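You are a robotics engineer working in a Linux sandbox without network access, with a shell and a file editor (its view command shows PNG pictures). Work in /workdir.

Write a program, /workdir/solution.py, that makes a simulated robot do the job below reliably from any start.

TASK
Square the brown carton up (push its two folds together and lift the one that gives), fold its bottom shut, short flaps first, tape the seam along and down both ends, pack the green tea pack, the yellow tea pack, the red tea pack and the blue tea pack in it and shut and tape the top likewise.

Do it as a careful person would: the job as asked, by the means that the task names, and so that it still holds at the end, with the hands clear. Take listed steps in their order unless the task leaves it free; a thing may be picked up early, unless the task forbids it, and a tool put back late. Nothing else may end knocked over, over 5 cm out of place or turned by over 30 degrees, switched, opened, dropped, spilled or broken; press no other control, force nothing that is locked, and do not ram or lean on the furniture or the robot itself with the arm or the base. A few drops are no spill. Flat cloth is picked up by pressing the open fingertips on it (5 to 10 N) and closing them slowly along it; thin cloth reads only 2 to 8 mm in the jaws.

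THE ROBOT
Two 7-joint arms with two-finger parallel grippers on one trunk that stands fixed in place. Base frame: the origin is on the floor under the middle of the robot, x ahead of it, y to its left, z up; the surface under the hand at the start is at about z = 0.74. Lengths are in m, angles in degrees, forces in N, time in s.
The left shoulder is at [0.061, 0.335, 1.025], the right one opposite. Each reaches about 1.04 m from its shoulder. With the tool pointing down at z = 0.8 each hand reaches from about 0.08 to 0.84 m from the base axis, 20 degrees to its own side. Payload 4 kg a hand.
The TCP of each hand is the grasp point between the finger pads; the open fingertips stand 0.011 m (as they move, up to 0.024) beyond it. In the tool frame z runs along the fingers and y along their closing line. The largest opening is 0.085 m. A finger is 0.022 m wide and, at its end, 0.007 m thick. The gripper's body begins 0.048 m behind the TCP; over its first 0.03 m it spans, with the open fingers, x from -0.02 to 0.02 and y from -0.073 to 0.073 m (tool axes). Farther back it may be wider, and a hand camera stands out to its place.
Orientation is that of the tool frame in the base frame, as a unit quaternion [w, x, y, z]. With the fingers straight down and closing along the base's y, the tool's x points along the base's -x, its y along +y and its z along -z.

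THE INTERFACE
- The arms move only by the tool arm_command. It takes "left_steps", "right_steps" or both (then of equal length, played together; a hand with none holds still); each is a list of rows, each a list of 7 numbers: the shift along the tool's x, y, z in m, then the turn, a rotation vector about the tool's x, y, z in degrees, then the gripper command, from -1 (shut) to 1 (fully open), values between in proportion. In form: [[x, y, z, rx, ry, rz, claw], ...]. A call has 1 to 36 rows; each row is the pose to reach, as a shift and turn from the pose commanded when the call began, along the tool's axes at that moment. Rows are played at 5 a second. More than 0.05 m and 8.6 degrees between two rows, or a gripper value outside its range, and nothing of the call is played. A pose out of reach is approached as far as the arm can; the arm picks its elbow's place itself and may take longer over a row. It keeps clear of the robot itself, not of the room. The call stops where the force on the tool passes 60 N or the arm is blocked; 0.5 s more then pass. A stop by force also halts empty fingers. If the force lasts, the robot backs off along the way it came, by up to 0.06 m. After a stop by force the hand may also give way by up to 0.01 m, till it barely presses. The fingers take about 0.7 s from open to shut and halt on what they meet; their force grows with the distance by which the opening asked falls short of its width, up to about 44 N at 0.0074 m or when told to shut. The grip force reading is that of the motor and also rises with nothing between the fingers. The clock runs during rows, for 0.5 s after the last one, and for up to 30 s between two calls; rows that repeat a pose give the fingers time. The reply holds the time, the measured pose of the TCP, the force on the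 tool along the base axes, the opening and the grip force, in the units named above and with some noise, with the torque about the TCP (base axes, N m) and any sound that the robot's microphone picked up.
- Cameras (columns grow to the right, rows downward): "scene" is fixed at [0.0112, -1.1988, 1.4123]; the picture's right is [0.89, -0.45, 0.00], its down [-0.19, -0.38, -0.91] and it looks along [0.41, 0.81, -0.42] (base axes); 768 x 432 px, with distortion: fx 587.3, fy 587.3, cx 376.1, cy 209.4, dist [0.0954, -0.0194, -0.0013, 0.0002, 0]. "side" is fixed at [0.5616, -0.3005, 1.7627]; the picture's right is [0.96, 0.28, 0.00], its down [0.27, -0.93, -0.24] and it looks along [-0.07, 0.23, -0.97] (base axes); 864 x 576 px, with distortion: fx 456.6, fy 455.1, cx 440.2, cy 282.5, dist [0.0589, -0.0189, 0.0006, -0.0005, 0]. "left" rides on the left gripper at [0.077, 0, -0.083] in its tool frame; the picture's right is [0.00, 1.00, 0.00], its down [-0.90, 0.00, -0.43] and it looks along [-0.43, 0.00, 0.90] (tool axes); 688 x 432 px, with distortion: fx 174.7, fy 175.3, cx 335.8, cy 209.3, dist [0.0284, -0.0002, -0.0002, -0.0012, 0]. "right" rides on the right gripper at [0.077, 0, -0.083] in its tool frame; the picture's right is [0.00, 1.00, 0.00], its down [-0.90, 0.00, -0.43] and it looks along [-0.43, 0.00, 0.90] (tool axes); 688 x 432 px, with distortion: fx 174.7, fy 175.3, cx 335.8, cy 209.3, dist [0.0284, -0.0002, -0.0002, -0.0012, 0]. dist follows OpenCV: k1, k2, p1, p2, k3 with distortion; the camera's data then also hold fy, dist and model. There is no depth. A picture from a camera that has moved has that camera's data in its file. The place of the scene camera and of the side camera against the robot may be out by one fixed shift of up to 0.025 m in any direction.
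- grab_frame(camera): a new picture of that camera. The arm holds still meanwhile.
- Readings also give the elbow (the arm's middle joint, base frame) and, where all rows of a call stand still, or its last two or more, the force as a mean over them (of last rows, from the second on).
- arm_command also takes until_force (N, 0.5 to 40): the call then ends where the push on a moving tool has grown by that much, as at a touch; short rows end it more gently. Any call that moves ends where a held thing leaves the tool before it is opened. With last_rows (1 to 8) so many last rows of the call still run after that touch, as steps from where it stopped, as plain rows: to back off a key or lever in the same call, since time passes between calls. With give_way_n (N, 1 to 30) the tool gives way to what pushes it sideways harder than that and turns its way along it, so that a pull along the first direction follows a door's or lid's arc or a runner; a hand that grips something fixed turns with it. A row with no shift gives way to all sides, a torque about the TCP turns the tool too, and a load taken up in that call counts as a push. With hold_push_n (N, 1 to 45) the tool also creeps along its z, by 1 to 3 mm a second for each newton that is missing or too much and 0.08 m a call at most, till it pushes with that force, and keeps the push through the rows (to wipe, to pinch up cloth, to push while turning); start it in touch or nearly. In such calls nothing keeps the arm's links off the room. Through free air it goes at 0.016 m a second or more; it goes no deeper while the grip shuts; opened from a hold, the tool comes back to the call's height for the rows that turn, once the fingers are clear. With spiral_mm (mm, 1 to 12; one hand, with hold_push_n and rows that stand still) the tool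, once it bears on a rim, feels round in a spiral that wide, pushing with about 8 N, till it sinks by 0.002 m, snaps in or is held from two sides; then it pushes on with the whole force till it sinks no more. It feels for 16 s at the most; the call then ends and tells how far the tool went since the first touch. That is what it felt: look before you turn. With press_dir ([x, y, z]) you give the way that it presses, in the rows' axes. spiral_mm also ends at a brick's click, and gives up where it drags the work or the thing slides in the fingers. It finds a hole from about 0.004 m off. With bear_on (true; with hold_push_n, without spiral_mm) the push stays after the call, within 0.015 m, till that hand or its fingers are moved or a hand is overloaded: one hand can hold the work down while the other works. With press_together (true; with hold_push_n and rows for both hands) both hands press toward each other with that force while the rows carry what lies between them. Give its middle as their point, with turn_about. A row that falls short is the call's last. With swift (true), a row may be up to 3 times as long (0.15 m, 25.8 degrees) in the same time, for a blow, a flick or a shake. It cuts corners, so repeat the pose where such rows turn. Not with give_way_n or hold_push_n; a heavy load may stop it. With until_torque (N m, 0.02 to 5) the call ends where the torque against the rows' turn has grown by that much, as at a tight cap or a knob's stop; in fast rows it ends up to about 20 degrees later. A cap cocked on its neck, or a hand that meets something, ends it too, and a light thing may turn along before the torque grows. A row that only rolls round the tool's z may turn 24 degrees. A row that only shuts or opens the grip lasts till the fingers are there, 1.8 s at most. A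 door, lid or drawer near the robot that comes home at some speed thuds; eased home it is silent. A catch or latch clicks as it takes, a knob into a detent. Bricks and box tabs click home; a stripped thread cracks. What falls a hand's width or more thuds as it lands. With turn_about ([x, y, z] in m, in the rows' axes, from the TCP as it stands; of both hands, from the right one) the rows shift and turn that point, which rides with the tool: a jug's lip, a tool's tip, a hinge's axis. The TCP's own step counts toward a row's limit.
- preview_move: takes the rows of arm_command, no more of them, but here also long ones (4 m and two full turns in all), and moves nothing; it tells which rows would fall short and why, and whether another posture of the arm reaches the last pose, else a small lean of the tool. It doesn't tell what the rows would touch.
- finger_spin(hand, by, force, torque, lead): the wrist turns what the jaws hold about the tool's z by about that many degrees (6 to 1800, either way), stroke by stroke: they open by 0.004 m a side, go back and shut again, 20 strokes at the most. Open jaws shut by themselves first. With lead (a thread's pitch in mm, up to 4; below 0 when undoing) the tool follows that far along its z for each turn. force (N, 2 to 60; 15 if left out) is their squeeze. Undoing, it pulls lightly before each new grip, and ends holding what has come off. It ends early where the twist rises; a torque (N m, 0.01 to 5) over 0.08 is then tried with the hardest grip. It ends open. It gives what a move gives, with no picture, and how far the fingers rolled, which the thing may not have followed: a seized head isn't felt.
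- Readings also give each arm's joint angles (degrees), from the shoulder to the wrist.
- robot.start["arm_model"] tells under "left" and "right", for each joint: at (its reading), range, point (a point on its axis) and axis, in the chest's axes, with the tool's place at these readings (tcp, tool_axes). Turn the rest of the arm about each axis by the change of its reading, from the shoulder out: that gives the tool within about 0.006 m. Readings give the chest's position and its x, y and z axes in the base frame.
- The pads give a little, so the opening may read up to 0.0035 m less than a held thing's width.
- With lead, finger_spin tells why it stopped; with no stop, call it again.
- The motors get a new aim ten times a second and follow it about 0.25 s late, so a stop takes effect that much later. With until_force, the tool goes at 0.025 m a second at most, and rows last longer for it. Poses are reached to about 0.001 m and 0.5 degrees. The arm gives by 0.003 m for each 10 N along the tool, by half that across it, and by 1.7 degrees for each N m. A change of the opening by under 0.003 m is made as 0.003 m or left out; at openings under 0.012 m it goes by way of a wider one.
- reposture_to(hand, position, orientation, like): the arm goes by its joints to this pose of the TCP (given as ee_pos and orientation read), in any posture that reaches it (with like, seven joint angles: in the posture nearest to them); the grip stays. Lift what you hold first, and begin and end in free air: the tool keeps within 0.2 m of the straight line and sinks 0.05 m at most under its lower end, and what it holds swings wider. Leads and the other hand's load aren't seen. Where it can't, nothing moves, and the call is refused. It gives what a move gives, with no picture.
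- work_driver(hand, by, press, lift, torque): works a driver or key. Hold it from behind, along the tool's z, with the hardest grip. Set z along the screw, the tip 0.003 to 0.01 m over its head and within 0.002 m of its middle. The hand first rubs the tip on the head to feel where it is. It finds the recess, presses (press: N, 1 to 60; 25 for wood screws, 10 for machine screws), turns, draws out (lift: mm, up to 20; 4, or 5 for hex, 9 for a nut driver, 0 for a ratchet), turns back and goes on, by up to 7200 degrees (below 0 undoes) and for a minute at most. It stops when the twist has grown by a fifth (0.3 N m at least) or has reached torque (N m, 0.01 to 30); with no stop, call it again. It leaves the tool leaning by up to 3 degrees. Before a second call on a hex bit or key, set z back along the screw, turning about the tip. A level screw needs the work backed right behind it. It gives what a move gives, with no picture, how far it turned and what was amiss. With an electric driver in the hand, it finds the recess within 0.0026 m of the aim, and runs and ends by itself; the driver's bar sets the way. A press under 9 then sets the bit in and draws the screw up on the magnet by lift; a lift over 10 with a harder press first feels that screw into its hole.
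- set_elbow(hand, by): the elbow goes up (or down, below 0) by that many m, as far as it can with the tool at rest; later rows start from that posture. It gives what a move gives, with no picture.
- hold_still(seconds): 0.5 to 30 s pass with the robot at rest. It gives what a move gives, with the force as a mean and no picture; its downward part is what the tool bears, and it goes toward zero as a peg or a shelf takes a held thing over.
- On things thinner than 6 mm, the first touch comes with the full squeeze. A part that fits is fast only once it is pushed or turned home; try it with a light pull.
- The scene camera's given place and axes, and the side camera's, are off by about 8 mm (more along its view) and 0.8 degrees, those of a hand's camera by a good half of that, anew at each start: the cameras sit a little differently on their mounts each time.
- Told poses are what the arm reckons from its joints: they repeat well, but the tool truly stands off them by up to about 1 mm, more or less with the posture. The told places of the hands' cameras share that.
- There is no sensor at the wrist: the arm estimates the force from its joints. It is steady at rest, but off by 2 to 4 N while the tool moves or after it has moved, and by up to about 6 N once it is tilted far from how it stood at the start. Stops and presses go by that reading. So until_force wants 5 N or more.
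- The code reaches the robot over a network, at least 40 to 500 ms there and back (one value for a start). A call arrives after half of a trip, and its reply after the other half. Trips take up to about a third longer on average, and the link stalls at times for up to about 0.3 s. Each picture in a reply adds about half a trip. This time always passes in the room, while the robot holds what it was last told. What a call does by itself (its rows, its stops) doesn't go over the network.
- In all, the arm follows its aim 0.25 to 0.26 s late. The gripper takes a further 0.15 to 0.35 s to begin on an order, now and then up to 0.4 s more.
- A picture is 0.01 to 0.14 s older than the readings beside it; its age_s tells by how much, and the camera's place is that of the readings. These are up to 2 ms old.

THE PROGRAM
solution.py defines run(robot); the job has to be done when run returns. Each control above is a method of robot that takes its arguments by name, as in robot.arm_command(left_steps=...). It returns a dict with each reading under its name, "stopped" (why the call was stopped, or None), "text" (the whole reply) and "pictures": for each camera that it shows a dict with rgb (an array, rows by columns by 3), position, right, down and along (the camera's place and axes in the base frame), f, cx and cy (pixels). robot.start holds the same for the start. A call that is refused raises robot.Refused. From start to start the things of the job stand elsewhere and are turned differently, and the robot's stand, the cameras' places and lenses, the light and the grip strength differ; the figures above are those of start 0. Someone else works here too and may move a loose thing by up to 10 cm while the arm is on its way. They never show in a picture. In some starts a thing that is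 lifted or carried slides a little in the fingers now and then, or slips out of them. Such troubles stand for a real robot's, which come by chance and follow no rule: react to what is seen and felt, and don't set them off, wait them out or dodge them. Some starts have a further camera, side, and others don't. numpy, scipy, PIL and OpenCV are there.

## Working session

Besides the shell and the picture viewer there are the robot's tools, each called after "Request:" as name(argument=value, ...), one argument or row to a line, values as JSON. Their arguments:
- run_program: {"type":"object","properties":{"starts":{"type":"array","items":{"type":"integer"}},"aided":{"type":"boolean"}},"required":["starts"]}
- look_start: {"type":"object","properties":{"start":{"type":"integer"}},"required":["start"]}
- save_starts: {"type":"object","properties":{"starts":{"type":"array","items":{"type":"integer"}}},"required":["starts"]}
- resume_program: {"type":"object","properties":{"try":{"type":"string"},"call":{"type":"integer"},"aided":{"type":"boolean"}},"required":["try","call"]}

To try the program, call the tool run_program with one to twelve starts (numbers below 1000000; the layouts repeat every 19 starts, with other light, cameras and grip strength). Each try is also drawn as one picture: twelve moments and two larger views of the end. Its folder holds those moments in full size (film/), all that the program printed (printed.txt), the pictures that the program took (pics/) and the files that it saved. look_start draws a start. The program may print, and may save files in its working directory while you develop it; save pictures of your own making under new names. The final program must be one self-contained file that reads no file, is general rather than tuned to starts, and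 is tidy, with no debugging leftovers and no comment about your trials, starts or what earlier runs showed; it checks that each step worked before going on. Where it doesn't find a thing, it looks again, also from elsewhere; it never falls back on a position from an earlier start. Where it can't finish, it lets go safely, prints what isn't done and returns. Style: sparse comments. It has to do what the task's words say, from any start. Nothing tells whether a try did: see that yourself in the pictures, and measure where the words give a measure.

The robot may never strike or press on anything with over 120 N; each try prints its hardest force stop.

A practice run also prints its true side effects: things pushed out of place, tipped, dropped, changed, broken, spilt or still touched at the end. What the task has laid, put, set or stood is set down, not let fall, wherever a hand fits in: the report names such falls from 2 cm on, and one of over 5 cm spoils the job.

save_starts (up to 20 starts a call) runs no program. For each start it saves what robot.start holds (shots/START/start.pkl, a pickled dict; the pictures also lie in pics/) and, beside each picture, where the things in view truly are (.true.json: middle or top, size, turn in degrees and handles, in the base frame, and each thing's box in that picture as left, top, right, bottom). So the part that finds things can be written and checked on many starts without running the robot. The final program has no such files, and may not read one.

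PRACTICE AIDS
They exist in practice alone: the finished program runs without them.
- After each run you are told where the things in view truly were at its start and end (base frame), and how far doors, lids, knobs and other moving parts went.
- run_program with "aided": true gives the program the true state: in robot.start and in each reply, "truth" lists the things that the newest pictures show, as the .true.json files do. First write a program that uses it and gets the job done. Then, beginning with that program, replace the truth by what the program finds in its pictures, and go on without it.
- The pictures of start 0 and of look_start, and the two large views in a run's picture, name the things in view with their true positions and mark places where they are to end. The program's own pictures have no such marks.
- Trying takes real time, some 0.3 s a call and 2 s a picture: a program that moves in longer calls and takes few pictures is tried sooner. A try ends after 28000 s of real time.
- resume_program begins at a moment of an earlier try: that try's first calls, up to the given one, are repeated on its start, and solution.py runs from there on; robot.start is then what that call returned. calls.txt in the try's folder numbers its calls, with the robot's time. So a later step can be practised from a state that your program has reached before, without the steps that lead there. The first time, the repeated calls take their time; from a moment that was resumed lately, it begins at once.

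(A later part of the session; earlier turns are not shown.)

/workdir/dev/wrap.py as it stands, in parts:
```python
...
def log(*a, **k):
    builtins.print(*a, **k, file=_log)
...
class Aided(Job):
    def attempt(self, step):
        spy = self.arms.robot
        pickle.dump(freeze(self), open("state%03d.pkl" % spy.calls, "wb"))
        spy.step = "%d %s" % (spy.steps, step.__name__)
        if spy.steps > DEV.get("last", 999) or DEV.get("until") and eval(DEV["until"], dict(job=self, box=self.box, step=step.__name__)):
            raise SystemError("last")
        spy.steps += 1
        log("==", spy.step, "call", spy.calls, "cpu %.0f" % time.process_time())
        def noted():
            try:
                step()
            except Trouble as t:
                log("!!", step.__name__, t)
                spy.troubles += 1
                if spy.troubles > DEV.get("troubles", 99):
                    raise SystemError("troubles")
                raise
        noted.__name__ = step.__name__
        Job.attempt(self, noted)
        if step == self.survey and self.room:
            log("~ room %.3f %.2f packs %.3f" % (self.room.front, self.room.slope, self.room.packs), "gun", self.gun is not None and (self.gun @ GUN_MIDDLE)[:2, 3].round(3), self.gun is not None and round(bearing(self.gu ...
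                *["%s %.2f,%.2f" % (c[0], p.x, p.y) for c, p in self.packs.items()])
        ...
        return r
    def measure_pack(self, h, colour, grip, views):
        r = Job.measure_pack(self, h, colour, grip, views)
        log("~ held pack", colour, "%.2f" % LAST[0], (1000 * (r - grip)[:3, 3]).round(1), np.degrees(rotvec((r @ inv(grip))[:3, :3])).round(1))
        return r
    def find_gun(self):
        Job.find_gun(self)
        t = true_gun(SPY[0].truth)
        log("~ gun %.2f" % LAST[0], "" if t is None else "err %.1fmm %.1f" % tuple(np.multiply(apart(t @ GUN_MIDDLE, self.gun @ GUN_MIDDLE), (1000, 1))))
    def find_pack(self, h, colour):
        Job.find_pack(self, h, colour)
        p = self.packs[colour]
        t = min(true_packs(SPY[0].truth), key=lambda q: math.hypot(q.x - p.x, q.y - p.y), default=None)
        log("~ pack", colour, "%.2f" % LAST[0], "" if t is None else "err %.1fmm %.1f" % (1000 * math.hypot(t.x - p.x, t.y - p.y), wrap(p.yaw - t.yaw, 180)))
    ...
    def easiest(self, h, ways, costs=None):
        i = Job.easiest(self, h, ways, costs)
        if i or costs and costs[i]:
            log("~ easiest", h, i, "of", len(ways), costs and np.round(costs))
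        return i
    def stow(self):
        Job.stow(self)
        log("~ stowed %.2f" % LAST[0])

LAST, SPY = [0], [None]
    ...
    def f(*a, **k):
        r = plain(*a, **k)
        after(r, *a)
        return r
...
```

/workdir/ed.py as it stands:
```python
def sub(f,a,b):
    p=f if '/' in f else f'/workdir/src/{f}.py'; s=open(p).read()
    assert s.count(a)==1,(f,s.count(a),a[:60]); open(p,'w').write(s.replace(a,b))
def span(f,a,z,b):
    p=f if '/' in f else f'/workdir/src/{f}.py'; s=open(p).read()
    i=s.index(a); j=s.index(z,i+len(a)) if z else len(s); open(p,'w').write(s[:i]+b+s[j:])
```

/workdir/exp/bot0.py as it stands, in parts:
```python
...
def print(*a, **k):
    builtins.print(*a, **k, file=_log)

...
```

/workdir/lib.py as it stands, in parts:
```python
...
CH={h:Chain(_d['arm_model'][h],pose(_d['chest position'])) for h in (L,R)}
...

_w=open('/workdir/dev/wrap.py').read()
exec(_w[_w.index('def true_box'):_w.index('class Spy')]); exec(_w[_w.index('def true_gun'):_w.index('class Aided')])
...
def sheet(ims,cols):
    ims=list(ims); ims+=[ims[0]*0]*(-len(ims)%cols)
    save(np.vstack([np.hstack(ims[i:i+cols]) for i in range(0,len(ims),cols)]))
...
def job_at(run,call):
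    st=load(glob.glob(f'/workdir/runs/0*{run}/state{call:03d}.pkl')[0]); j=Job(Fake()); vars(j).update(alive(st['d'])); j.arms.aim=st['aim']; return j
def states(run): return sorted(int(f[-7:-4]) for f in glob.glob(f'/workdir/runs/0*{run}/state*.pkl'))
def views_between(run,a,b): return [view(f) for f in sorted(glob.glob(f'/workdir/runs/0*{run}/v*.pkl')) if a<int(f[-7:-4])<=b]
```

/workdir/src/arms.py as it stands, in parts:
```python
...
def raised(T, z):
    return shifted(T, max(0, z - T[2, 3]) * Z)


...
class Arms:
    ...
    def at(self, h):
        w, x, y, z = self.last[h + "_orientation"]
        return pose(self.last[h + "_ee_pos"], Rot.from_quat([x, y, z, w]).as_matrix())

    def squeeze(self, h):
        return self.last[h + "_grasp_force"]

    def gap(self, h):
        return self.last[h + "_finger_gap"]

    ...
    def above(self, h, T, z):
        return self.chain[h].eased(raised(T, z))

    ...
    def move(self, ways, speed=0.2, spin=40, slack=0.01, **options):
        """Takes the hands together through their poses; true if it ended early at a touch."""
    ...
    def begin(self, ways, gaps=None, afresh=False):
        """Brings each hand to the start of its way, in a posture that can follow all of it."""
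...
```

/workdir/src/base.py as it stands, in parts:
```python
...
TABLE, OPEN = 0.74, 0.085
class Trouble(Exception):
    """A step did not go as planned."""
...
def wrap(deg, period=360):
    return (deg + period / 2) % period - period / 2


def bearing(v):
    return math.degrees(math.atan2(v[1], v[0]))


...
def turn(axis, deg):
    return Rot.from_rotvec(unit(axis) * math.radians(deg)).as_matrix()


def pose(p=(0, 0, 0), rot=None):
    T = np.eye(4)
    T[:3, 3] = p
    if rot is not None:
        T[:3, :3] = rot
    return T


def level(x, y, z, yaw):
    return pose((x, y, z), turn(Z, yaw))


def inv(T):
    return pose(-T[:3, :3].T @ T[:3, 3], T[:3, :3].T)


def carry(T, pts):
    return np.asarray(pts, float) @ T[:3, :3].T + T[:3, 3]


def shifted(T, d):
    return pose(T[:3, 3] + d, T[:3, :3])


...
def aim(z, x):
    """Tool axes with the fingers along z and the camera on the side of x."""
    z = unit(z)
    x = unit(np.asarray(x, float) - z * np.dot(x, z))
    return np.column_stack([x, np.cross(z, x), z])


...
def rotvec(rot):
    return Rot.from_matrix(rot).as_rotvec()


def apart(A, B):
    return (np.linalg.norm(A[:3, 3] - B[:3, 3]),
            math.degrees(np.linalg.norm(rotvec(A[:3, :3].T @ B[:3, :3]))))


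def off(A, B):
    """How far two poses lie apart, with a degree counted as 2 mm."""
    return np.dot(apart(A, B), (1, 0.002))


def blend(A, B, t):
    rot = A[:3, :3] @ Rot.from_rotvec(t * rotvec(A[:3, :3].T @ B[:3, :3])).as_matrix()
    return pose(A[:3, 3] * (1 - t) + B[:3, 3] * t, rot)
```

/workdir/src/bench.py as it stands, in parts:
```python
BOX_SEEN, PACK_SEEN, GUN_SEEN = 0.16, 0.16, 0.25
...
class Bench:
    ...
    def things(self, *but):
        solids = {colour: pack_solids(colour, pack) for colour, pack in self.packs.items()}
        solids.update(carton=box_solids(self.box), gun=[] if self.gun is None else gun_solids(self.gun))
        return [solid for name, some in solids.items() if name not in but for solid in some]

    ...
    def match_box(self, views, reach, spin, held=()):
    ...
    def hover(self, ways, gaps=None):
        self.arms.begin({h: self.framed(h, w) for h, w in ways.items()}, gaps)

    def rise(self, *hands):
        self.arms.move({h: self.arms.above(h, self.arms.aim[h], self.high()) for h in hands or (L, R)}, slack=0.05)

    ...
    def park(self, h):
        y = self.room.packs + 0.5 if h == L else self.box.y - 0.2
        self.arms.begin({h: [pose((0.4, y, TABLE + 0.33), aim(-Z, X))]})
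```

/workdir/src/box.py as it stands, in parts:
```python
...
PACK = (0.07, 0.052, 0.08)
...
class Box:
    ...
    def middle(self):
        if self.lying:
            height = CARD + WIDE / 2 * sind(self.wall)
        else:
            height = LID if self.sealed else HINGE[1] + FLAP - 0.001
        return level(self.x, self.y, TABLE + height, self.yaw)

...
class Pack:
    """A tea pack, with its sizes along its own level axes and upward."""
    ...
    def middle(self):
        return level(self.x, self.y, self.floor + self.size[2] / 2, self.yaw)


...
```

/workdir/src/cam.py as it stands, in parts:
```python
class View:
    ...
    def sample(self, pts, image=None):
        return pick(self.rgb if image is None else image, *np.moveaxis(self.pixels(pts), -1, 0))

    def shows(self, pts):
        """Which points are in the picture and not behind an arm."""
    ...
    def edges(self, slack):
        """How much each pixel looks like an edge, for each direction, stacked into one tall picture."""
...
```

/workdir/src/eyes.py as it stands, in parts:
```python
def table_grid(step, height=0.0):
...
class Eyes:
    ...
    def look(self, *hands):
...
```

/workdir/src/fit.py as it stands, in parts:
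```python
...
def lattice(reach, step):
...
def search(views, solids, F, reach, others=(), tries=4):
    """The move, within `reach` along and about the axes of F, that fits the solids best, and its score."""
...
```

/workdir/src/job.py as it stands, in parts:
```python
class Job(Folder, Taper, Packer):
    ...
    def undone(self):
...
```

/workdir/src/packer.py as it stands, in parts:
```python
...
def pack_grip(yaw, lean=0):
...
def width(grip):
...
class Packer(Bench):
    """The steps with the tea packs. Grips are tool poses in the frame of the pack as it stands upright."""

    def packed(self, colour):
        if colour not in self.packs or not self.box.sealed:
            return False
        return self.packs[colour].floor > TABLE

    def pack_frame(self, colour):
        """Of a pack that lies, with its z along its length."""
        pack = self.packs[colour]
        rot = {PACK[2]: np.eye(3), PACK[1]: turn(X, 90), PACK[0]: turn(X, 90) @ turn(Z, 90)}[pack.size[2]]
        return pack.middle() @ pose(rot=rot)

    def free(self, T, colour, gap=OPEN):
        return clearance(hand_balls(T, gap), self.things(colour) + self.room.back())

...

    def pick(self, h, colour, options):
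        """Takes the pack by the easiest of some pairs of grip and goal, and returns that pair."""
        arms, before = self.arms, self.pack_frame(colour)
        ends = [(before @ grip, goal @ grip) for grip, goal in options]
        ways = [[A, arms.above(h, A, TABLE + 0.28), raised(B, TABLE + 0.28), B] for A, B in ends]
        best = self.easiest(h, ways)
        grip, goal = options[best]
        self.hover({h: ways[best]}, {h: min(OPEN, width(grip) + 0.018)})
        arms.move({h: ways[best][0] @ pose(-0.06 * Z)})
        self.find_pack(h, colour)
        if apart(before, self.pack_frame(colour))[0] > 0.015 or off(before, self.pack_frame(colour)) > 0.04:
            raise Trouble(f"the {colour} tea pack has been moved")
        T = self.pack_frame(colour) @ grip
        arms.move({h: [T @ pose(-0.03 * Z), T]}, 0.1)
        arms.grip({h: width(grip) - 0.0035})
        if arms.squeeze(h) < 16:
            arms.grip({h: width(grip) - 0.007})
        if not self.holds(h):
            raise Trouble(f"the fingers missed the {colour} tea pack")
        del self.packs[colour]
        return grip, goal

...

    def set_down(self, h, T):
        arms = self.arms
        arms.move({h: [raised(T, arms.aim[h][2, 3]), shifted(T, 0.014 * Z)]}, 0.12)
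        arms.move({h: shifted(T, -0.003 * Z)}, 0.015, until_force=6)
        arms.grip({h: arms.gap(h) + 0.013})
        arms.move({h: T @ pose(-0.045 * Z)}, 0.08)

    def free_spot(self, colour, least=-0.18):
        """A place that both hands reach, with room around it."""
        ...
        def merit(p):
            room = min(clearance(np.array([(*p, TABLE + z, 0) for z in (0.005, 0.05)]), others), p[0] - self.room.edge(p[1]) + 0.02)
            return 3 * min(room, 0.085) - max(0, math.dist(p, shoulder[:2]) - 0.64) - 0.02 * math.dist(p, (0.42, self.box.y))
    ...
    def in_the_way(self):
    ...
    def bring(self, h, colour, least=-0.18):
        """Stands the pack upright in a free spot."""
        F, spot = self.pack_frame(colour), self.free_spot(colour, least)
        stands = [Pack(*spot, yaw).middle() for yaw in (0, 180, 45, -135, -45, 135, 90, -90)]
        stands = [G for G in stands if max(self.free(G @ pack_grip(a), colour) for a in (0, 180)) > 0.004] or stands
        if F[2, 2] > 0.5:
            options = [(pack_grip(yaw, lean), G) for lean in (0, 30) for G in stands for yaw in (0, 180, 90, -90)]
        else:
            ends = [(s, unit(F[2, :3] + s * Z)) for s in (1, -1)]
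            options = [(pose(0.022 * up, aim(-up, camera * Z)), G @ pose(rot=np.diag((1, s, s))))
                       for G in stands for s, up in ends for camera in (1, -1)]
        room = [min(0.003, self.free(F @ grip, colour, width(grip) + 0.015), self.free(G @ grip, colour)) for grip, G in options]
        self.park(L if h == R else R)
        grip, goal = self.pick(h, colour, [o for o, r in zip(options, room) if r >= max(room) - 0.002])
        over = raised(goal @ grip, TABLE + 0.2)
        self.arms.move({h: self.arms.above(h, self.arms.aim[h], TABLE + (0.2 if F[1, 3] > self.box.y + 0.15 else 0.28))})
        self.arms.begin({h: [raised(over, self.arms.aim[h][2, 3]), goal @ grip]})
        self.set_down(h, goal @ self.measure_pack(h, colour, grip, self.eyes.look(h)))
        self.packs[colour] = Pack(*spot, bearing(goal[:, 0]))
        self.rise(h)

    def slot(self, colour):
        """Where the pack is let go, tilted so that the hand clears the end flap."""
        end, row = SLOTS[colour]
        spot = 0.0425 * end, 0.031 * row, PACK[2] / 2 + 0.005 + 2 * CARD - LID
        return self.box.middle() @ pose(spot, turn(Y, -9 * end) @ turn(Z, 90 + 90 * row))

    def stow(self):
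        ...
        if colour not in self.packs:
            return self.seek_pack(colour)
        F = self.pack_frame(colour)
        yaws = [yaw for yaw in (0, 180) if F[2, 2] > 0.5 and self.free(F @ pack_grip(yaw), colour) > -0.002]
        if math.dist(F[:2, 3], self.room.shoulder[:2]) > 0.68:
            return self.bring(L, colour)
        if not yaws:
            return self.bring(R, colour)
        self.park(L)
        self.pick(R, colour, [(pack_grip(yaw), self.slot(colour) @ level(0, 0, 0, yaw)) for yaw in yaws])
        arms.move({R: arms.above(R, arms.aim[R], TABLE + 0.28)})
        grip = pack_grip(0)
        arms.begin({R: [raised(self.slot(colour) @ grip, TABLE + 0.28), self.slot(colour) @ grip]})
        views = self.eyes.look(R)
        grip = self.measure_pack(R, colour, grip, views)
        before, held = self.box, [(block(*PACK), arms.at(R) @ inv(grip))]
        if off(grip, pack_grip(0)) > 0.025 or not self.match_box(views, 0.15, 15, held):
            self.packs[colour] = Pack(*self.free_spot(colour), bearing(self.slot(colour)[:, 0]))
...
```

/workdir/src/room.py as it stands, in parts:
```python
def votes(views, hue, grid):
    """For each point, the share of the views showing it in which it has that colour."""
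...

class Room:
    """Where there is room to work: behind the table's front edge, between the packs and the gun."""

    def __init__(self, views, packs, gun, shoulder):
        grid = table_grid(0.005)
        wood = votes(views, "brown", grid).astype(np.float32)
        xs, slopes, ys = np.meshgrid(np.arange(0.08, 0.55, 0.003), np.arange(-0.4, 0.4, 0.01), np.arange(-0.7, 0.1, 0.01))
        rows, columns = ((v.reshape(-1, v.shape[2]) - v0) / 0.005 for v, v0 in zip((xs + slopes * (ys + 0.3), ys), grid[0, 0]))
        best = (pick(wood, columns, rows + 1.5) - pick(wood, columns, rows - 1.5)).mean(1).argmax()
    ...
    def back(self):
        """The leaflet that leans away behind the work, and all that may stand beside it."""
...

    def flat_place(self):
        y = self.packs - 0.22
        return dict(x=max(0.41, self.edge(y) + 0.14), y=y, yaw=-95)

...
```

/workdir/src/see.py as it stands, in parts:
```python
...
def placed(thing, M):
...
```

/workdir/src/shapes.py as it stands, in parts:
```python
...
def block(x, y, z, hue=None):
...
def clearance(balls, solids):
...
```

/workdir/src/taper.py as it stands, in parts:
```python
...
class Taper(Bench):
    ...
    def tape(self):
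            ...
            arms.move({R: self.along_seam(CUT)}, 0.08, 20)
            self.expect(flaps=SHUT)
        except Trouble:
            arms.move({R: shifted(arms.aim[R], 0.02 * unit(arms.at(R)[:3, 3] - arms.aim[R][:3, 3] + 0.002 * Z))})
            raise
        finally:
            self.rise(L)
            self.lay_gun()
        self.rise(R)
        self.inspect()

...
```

View /workdir/tmp/a.png

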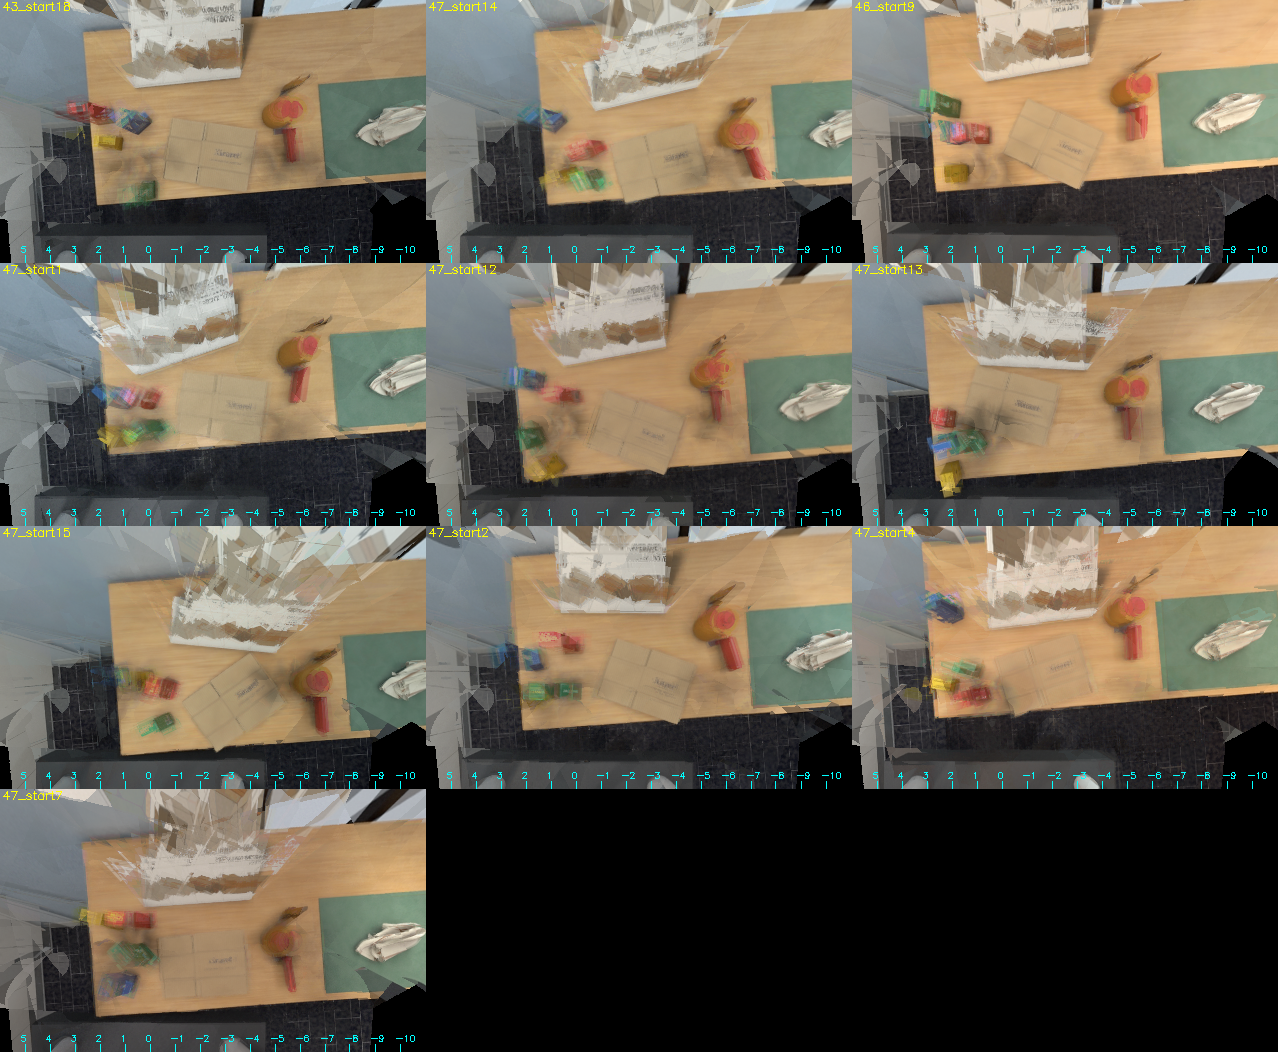

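```bash
cd /workdir; for s in 15 4 13 12; do echo "-- $s"; grep -E '^(== .*stow|~ stowed|~ sweep|!!|~ pack|~ held pack|~ easiest)|set_down:4' runs/047_start$s/log.txt | tail -n +6 | cut -c1-52 | sed 's/ cpu.*//; s/ R:F.*//; s/ L:F.*//' | tr '\n' ';'; echo; done
```

```text
-- 15
~ pack green 0.53 err 2.1mm 0.4;~ held pack green 0.52 [-0.   1.6  3.5] [-0.5  0.   ;35 [90] set_down:4;~ pack red 0.46 err 1.5mm 2.0;~ held pack red 0.51 [0.  2.1 3.5] [-0.6  0.  -0. ];52 [114] set_down:4;~ easiest right 4 of 7 [ 6. 14. 14.  0.  0.  0.  0.];~ easiest right 3 of 7 [ 6. 14. 14.  0.  0.  0.  0.];== 13 stow call 221;~ pack green 0.56 err 1.4mm 0.4;~ held pack green 0.56 [0.  1.9 0.9] [0.7 0.  0. ];236 [538] set_down:4;~ stowed 0.41;== 14 stow call 240;~ pack yellow 0.61 err 1.8mm 0.4;~ held pack yellow 0.40 [0.  1.3 0.8] [-0.2 -0.   0.;255 [572] set_down:4;~ stowed 0.35;== 15 stow call 259;~ pack red 0.50 err 1.3mm -0.4;!! stow the red tea pack slipped out of the fingers;== 16 stow call 275;~ sweep red 0.46;~ stowed 0.05;== 17 stow call 287;~ pack red 0.40 err 1.2mm 0.2;~ held pack red 0.43 [-0.   0.3  1.5] [-0.1  0.  -0.;304 [662] set_down:4;~ stowed 0.31;== 18 stow call 308;~ pack blue 0.55 err 1.1mm 0.1;~ held pack blue 0.56 [0.  0.8 2.1] [-0.4 -0.   0. ];325 [706] set_down:4;~ stowed 0.43;~ easiest right 0 of 1 [30.];~ easiest right 0 of 1 [30.];
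-- 4
~ easiest left 6 of 7 [ 2. 11.  2.  1.  0.  0.  0.];~ easiest left 4 of 7 [ 2. 11.  1.  1.  0.  0.  0.];== 11 stow call 186;~ pack green 0.36 err 1.1mm 0.1;~ held pack green 0.51 [0.  2.2 2.3] [ 0.1 -0.  -0. ;201 [454] set_down:4;~ stowed 0.32;== 12 stow call 205;~ pack yellow 0.34 err 0.8mm -0.3;!! stow the yellow tea pack slipped out of the finge;== 13 stow call 223;~ sweep yellow 0.39;~ stowed 0.04;== 14 stow call 239;~ pack yellow 0.50 err 1.3mm 0.6;~ held pack yellow 0.51 [0.  3.4 2.8] [-1.3  0.  -0.;254 [582] set_down:4;~ stowed 0.35;== 15 stow call 258;~ pack red 0.42 err 1.1mm -0.1;~ held pack red 0.50 [-0.   0.4  1.7] [ 0.2 -0.  -0.;275 [635] set_down:4;~ stowed 0.44;== 16 stow call 279;~ pack blue 0.35 err 1.4mm -0.0;~ held pack blue 0.55 [-0.   2.1  4.5] [-0.6  0.   0;294 [674] set_down:4;~ stowed 0.55;== 17 stow call 296;~ pack blue 0.43 err 0.5mm 0.0;~ held pack blue 0.58 [-0.   1.1  0.7] [-0.5 -0.   0;315 [733] set_down:4;~ stowed 0.33;~ easiest left 0 of 1 [31.];~ easiest right 0 of 1 [23.];~ easiest left 0 of 1 [31.];~ easiest right 0 of 1 [24.];
-- 13
~ sweep green 0.60;~ easiest left 2 of 7 [0. 4. 0. 0. 0. 0. 0.];~ easiest left 2 of 7 [0. 4. 0. 0. 0. 0. 0.];~ easiest left 1 of 7 [0 0 0 0 0 0 0];~ easiest right 1 of 7 [0 0 0 0 0 0 0];~ easiest left 1 of 7 [0 0 0 0 0 0 0];~ easiest right 1 of 7 [0 0 0 0 0 0 0];~ easiest left 2 of 7 [0. 4. 0. 0. 0. 0. 0.];~ easiest right 1 of 7 [0 0 0 0 0 0 0];~ easiest left 2 of 7 [0. 4. 0. 0. 0. 0. 0.];~ easiest right 2 of 7 [0 0 0 0 0 0 0];== 11 stow call 188;~ pack green 0.49 err 0.7mm 0.2;~ held pack green 0.49 [-0.   1.6  2. ] [ 0.1  0.  -;205 [525] set_down:4;~ stowed 0.34;== 12 stow call 209;~ pack yellow 0.60 err 0.7mm -0.4;~ held pack yellow 0.34 [0.  3.6 2.6] [-0.8 -0.   0.;224 [563] set_down:4;~ stowed 0.34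;== 13 stow call 228;~ pack red 0.37 err 1.4mm 0.0;~ held pack red 0.50 [-2.6 -0.   2.3] [-0.  -0.5 -0.;245 [623] set_down:4;~ stowed 0.50;== 14 stow call 247;~ pack red 0.56 err 1.1mm 0.5;!! stow the red tea pack slipped out of the fingers;== 15 stow call 265;~ sweep red 0.32;~ stowed 0.21;== 16 stow call 281;~ pack red 0.55 err 0.5mm 0.3;~ held pack red 0.47 [ 0.   3.2 11.3] [-1.1 -0.  -0.;296 [751] set_down:4;~ stowed 0.34;== 17 stow call 300;~ pack blue 0.42 err 0.9mm 0.9;~ held pack blue 0.46 [0.  0.5 1.4] [-0.9 -0.   0. ];317 [806] set_down:4;~ stowed 0.29;~ easiest left 0 of 1 [38.];~ easiest right 0 of 1 [24.];~ easiest left 0 of 1 [38.];~ easiest right 0 of 1 [24.];
-- 12
~ easiest left 1 of 7 [0 0 0 0 0 0 0];~ easiest left 3 of 7 [11. 24. 23.  0.  6.  1.  0.];~ easiest left 3 of 7 [11. 24. 23.  0.  6.  1.  0.];== 11 stow call 187;~ pack green 0.42 err 1.4mm 0.4;!! stow the fingers missed the green tea pack;== 12 stow call 198;~ sweep green 0.54;~ pack green 0.26 err 1.0mm 0.7;!! stow the green tea pack has been moved;== 13 stow call 206;~ pack green 0.46 err 1.7mm 0.0;~ held pack green 0.49 [0.  1.  4.6] [ 0.3 -0.  -0. ;221 [486] set_down:4;~ stowed 0.28;== 14 stow call 225;~ pack yellow 0.46 err 0.8mm 0.8;~ held pack yellow 0.38 [-0.   5.5  6.9] [-2.4  0.  ;240 [518] set_down:4;~ stowed 0.33;== 15 stow call 244;~ pack red 0.40 err 0.3mm -0.8;~ held pack red 0.45 [0.  6.9 6.8] [-2.3  0.   0. ];261 [564] set_down:4 R:e0,0,2 F0,0,0 g82.1 s0 | 0.43;~ stowed 0.33;== 16 stow call 265;~ pack blue 0.39 err 0.9mm -0.9;~ held pack blue 0.37 [-1.5 -0.   3.2] [ 0.   0.6 -0;282 [599] set_down:4;~ stowed 0.37;== 17 stow call 284;~ pack blue 0.41 err 1.7mm 0.4;~ held pack blue 0.44 [0.  4.5 4.9] [-2.7 -0.  -0. ];301 [647] set_down:4;~ stowed 0.32;~ easiest left 0 of 1 [9.];~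 easiest right 0 of 1 [36.];~ easiest left 0 of 1 [7.];~ easiest right 0 of 1 [36.];
```

```bash
cd /workdir; ./lg 47_start12 185 201 150; ./lg 47_start15 262 272 150
```

```text
185 handle:6 L:e-2,-7,1 F1,1,-1 g60.0 R:e0,8,0 F2,1,-2 g60.4 | 0.430 -0.237 y-97.9 w90.0 f[-0 -0 1 0] >stop4r left-tool
186 handle:6 L:F0,2,-1 g60.0 R:F0,1,-2 g60.4 
187 handle:7 L:F0,2,-1 g60.0 R:e-1,1,2 F1,0,-1 g60.4 
== 11 stow call 187 cpu 97
188 park:2 L:F1,1,-2 g60.0 
189 pick:7 R:e1,0,2 F0,1,-2 g85.1 | 0.430 -0.237 y-98.0 w90.0 f[-0 0 1 0]
190 pick:8 R:F0,1,-2 g85.1 
~ pack green 0.42 err 1.4mm 0.4
193 pick:13 R:F-1,0,-1 g85.1 
194 pick:14 R:F0,0,-2 g66.3 s0 
195 pick:16 R:F-1,0,-2 g63.3 s0 
!! stow the fingers missed the green tea pack
196 let_go:4 L:F1,1,-2 g80.0 s0 R:F-1,0,-2 g83.2 s0 
197 let_go:5 L:F1,1,-2 g80.0 R:e0,0,2 F-1,1,-1 g83.2 
198 let_go:7 L:F1,2,-2 g80.0 R:F0,0,-1 g83.2 
== 12 stow call 198 cpu 98
199 park:2 L:F1,2,-2 g80.0 
200 pick:7 R:F0,0,-2 g83.2 
201 pick:8 R:e0,0,2 F-1,1,0 g83.2 
~ sweep green 0.54
~ pack green 0.26 err 1.0mm 0.7
!! stow the green tea pack has been moved
262 pick:8 R:e-2,-1,-3 F0,1,0 g85.3 | 0.428 -0.345 y-98.1 w90.2 f[-1 0 1 0]
~ pack red 0.50 err 1.3mm -0.4
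265 pick:13 R:e-3,0,-2 F0,2,0 g85.3 
266 pick:14 R:e-3,0,-2 F1,2,-1 g69.1 s6 
267 pick:16 R:e-3,0,-2 F1,2,2 g68.8 s15 
268 stow:13 R:e-1,0,-4 F0,1,0 g68.8 | -
269 stow:15 R:e-7,50,-1 F0,0,1 g61.9 | 0.428 -0.345 y-98.1 w90.2 f[-1 0 1 1] >heard: thud >stop11r left-tool
270 stow:15 L:F0,1,1 g60.1 R:F2,2,0 g61.9 
!! stow the red tea pack slipped out of the fingers
```

```bash
cd /workdir; ./py - <<'E'
from ed import *
span('room','class Room:','    def flat_place','''def border(wood, F, reach, half):
    """The frame near F that has bare wood on its +x side and none on the other, all along its y."""
    line = np.array([[(x, y, 0, 1) for y in np.linspace(-half, half, 50)] for x in (0.007, -0.007)])
    for span, step in ((reach, (0.008, 0.03, 2)), ((0.008, 0.03 * bool(reach[1]), 2), (0.002, 0.01, 0.4))):
        frames = np.array([F @ level(x, y, 0, yaw) for x, y, yaw in lattice(span, step)])
        inner, outer = (wood(frames @ pts.T) for pts in line)
        F = frames[(inner - outer).mean(1).argmax()]
    return F


class Room:
    """Where there is room to work: on the table, before the leaflet, between the packs and the gun."""

    def __init__(self, views, packs, gun, shoulder):
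        def wood(pts):
            return pick(share, *((pts[:, k] - grid[0, 0, k]) / 0.005 for k in (1, 0)))

        grid = table_grid(0.005)
        share = votes(views, "brown", grid).astype(np.float32)
        self.front = border(wood, level(0.3, -0.3, TABLE, 0), (0.23, 0, 22), 0.4)
        self.end = border(wood, self.front @ level(0.3, 0.55, 0, -90), (0.3, 0, 0), 0.28)
        self.foot = border(wood, self.front @ level(0.4, 0.15, 0, 180), (0.16, 0.27, 26), 0.21)
        self.packs = max(-0.075, min(pack.y for pack in packs) - 0.04)
        self.gun, self.shoulder = gun, shoulder

    def edge(self, y):
        return self.front[0, 3] + (y - self.front[1, 3]) * self.front[0, 1] / self.front[1, 1]

    def inland(self, x, y):
        """How far a place lies from the table's edges."""
        return min(carry(inv(F), (x, y, TABLE))[0] for F in (self.front, self.end))

    def leaflet(self):
        return [(block(0.1, 0.5, 0.3), self.foot @ pose(rot=turn(Y, -26)) @ pose((-0.05, 0, 0.15)))]

''')
import re
s=open('src/packer.py').read().replace('room.back()','room.leaflet()'); open('src/packer.py','w').write(s)
sub('packer','p[0] - self.room.edge(p[1]) + 0.02)','self.room.inland(*p) + 0.02)')
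E
./py - <<'E' 2>&1 | grep -v -i warn
from lib import *
runs={f.split('/')[1].split('_')[1]:f.split('/')[1][1:] for f in sorted(glob.glob('runs/04*/v020.pkl'))}
ims=[]
for r in runs.values():
    vs=views_between(r,0,20)[:10]
    xs, ys = np.meshgrid(np.arange(1.1, 0.05, -.004), np.arange(0.5, -.75, -.004), indexing="ij")
    g=np.dstack([xs,ys,np.full(xs.shape,TABLE)])
    st=np.array([np.where(v.shows(g)[...,None],v.sample(g),np.nan) for v in vs])
    im=np.nan_to_num(np.nanmedian(st,0)); im=np.uint8(255*(im/255)**.75).copy()
    room=Room(vs,[Pack(0,0,0)],None,None)
    for F,h in ((room.front,.4),(room.end,.28),(room.foot,.21)):
        a,b=[(int((0.5-p[1])/.004),int((1.1-p[0])/.004)) for p in carry(F,[(0,-h,0),(0,h,0)])]
        cv2.line(im,a,b,(0,255,255))
    cv2.putText(im,r,(2,10),0,.4,(255,255,0))
    ims.append(im); print(r,[(F[:2,3].round(3).tolist(),round(bearing(F[:,0]),1)) for F in (room.front,room.end,room.foot)])
sheet(ims,4)
E
```

```text
43_start18 [([0.318, -0.3], 4.8), ([0.574, 0.239], -85.6), ([0.773, -0.151], -174.4)]
47_start14 [([0.308, -0.3], 4.4), ([0.575, 0.142], -86.4), ([0.709, -0.279], -166.8)]
46_start9 [([0.372, -0.3], 4.0), ([0.631, 0.292], -86.4), ([0.81, -0.129], -170.4)]
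47_start1 [([0.366, -0.3], 4.8), ([0.626, 0.186], -86.0), ([0.721, -0.15], -161.2)]
47_start12 [([0.274, -0.3], 4.8), ([0.53, 0.241], -85.2), ([0.726, -0.152], -169.6)]
47_start13 [([0.272, -0.3], 4.8), ([0.523, 0.291], -86.4), ([0.686, -0.125], 177.2)]
47_start15 [([0.212, -0.3], 4.4), ([0.479, 0.142], -86.0), ([0.614, -0.289], 174.4)]
47_start2 [([0.316, -0.3], 4.4), ([0.576, 0.237], -86.4), ([0.758, -0.145], 178.4)]
47_start4 [([0.372, -0.3], 4.8), ([0.623, 0.297], -86.4), ([0.719, -0.161], -172.8)]
47_start7 [([0.22, -0.3], 4.0), ([0.483, 0.244], -86.0), ([0.647, -0.19], -175.6)]
```

View /workdir/tmp/a.png

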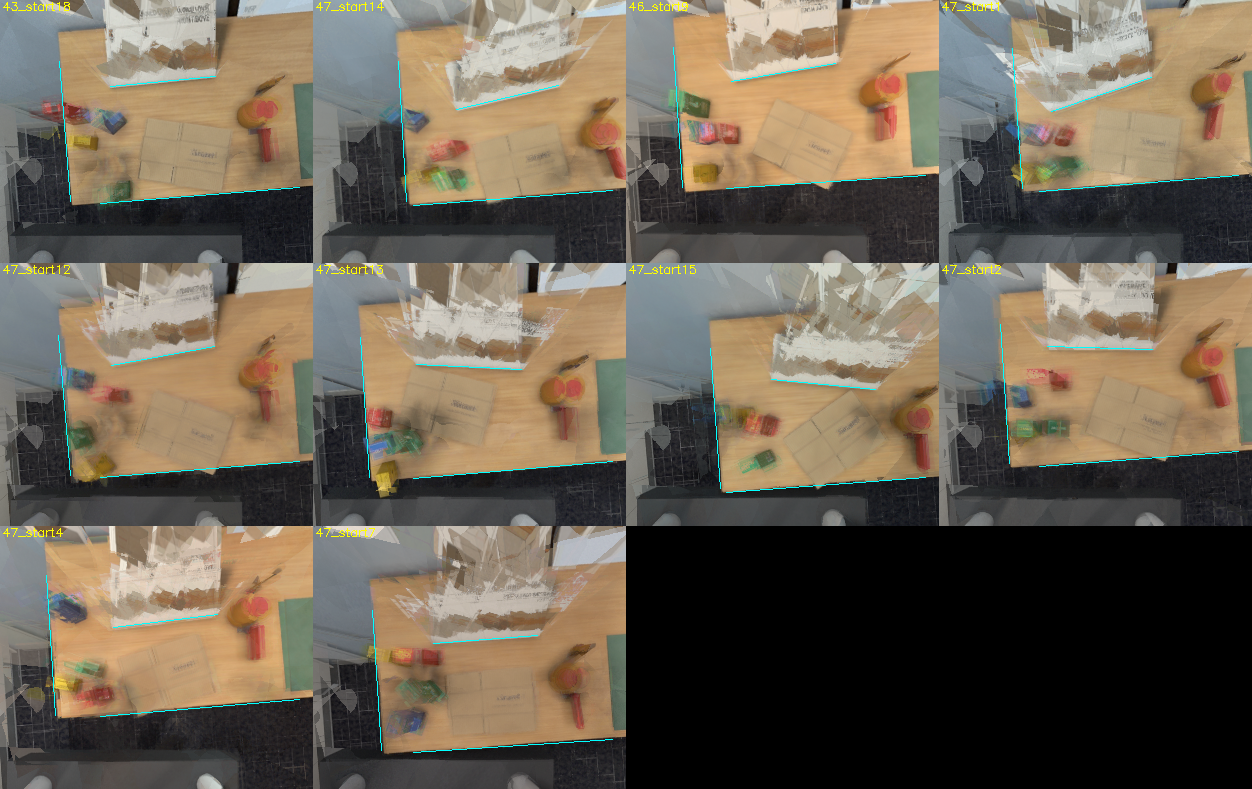

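```bash
cd /workdir; ./py - <<'E'
from ed import *
span('packer','    def pick(self','    def set_down','''    @contextlib.contextmanager
    def carrying(self, h, colour, options):
        """Takes the pack by the easiest of some pairs of grip and goal; at a trouble it is put back."""
        arms, before = self.arms, self.pack_frame(colour)
        ends = [(before @ grip, goal @ grip) for grip, goal in options]
        ways = [[A, arms.above(h, A, TABLE + 0.28), raised(B, TABLE + 0.28), B] for A, B in ends]
        best = self.easiest(h, ways)
        self.grip, goal = options[best]
        self.park(L if h == R else R)
        self.hover({h: ways[best]}, {h: min(OPEN, width(self.grip) + 0.018)})
        arms.move({h: ways[best][0] @ pose(-0.06 * Z)})
        self.find_pack(h, colour)
        F = self.pack_frame(colour)
        if apart(before, F)[0] > 0.015 or off(before, F) > 0.04:
            raise Trouble(f"the {colour} tea pack has been moved")
        arms.move({h: [F @ self.grip @ pose(-0.03 * Z), F @ self.grip]}, 0.1)
        arms.grip({h: width(self.grip) - 0.0035})
        if arms.squeeze(h) < 16:
            arms.grip({h: width(self.grip) - 0.007})
        if not self.holds(h):
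            raise Trouble(f"the fingers missed the {colour} tea pack")
        pack = self.packs.pop(colour)
        try:
            yield goal
        except Trouble:
            if self.holds(h):
                arms.move({h: arms.above(h, arms.aim[h], TABLE + 0.28)})
                arms.begin({h: [arms.above(h, F @ self.grip, TABLE + 0.28), F @ self.grip]})
                self.set_down(h, F @ self.grip)
                self.packs[colour] = pack
            raise

    def holds(self, h):
        return self.arms.gap(h) > self.arms.opening[h] + 0.0012

    def measure_pack(self, h, colour):
        """Looks how the pack sits in the fingers."""
        views, tool = self.eyes.look(h), self.arms.at(h)
        if not self.holds(h):
            raise Trouble(f"the {colour} tea pack slipped out of the fingers")
        for reach in ((0.005, 0, 0.008, 0, 6, 0), (0.025, 0, 0.025, 0, 35, 0)):
            M, score = search(views, [(block(*PACK, colour), tool @ inv(self.grip))], tool, reach)
            if score > 1.5 * PACK_SEEN:
                self.grip = self.grip @ inv(M @ tool) @ tool
                break
        return views

''')
sub('packer',"arms.move({h: [raised(T, arms.aim[h][2, 3]), shifted(T, 0.014 * Z)]}, 0.12)","arms.move({h: [arms.above(h, T, arms.aim[h][2, 3]), shifted(T, 0.014 * Z)]}, 0.12)")
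span('packer','        self.park(L if h == R else R)\n        grip, goal = self.pick','    def slot','''        height = TABLE + (0.2 if F[1, 3] > self.box.y + 0.15 else 0.28)
        with self.carrying(h, colour, [o for o, r in zip(options, room) if r >= max(room) - 0.002]) as goal:
            arms.move({h: arms.above(h, arms.aim[h], height)})
            arms.begin({h: [raised(goal @ self.grip, height), goal @ self.grip]})
            self.measure_pack(h, colour)
            self.set_down(h, goal @ self.grip)
        self.packs[colour] = Pack(*spot, bearing(goal[:, 0]))
        self.rise(h)

''')
sub('packer',"F, spot = self.pack_frame(colour), self.free_spot(colour, least)","arms, F, spot = self.arms, self.pack_frame(colour), self.free_spot(colour, least)")
span('packer','        self.park(L)\n        self.pick','        self.rise(R)\n','''        before, slot = self.box, self.slot(colour)
        with self.carrying(R, colour, [(pack_grip(yaw), slot @ level(0, 0, 0, yaw)) for yaw in yaws]) as goal:
            grip = self.grip
            arms.move({R: arms.above(R, arms.aim[R], TABLE + 0.28)})
            arms.begin({R: [raised(goal @ grip, TABLE + 0.28), goal @ grip]})
            views = self.measure_pack(R, colour)
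            if off(grip, self.grip) > 0.025:
                raise Trouble(f"the {colour} tea pack slid in the fingers")
            if not self.match_box(views, 0.15, 15, [(block(*PACK), arms.at(R) @ inv(self.grip))]):
                raise Trouble("the carton was not where it had been left")
            if off(before.middle(), self.box.middle()) < 0.008:
                self.box = placed(self.box, blend(before.middle(), self.box.middle(), 0.5) @ inv(self.box.middle()))
            self.set_down(R, self.slot(colour) @ inv(slot) @ goal @ self.grip)
''')
sub('packer','''as it stands upright."""

    def packed''','''as it stands upright."""

    grip = None

    def packed''')
span('dev/wrap.py','    def measure_pack','    def find_gun','''    def measure_pack(self, h, colour):
        grip = self.grip
        views = Job.measure_pack(self, h, colour)
        r = self.grip
        log("~ held pack", colour, "%.2f" % LAST[0], (1000 * (r - grip)[:3, 3]).round(1), np.degrees(rotvec((r @ inv(grip))[:3, :3])).round(1))
        return views
''')
sub('dev/wrap.py','''        Job.stow(self)
        log("~ stowed %.2f" % LAST[0])''','''        n = len(self.undone())
        Job.stow(self)
        if len(self.undone()) < n:
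            log("~ stowed %.2f" % LAST[0])''')
sub('dev/wrap.py','"~ room %.3f %.2f packs %.3f" % (self.room.front, self.room.slope, self.room.packs)','"~ room %.2f end %.2f foot %.2f packs %.3f" % (self.room.front[0, 3], self.room.end[1, 3], self.room.foot[0, 3], self.room.packs)')
E
cat > tmp/t.py <<'E'
from lib import *
for r in ('47_start14','47_start15'):
    c=states(r)[1]; j=job_at(r,c); j.room=Room(views_between(r,0,20),j.packs.values(),j.gun,CH[R].points[1])
    print({k:(round(p.x,2),round(p.y,2)) for k,p in j.packs.items()})
    while j.in_the_way():
        k=j.in_the_way()[0]; s=j.free_spot(k,j.room.packs+.06); print(k,np.round(s,3),j.room.inland(*s),clearance(np.array([(*s,TABLE+.05,0)]),j.things(k))); j.packs[k]=Pack(*s,0)
E
./py tmp/t.py
```

```text
{'green': (np.float64(0.39), np.float64(-0.08)), 'yellow': (np.float64(0.4), np.float64(0.03)), 'red': (np.float64(0.5), np.float64(-0.08)), 'blue': (np.float64(0.61), np.float64(0.08))}
green [0.495 0.06 ] 0.07659991910345529 0.06815442232019761
red [ 0.33  -0.015] 0.043800083565135595 0.05610481199714726
{'green': (np.float64(0.32), np.float64(-0.05)), 'yellow': (np.float64(0.48), np.float64(0.01)), 'red': (np.float64(0.45), np.float64(-0.07)), 'blue': (np.float64(0.49), np.float64(0.11))}
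green [ 0.33  -0.015] 0.13951714777891996 0.09587985840344479
red [0.585 0.03 ] 0.11890717110647117 0.0683503676080712
```

```bash
cd /workdir; rm -rf runs/00* runs/01* runs/02* runs/03*; ./mk troubles=7
```

```text
(no output)
```

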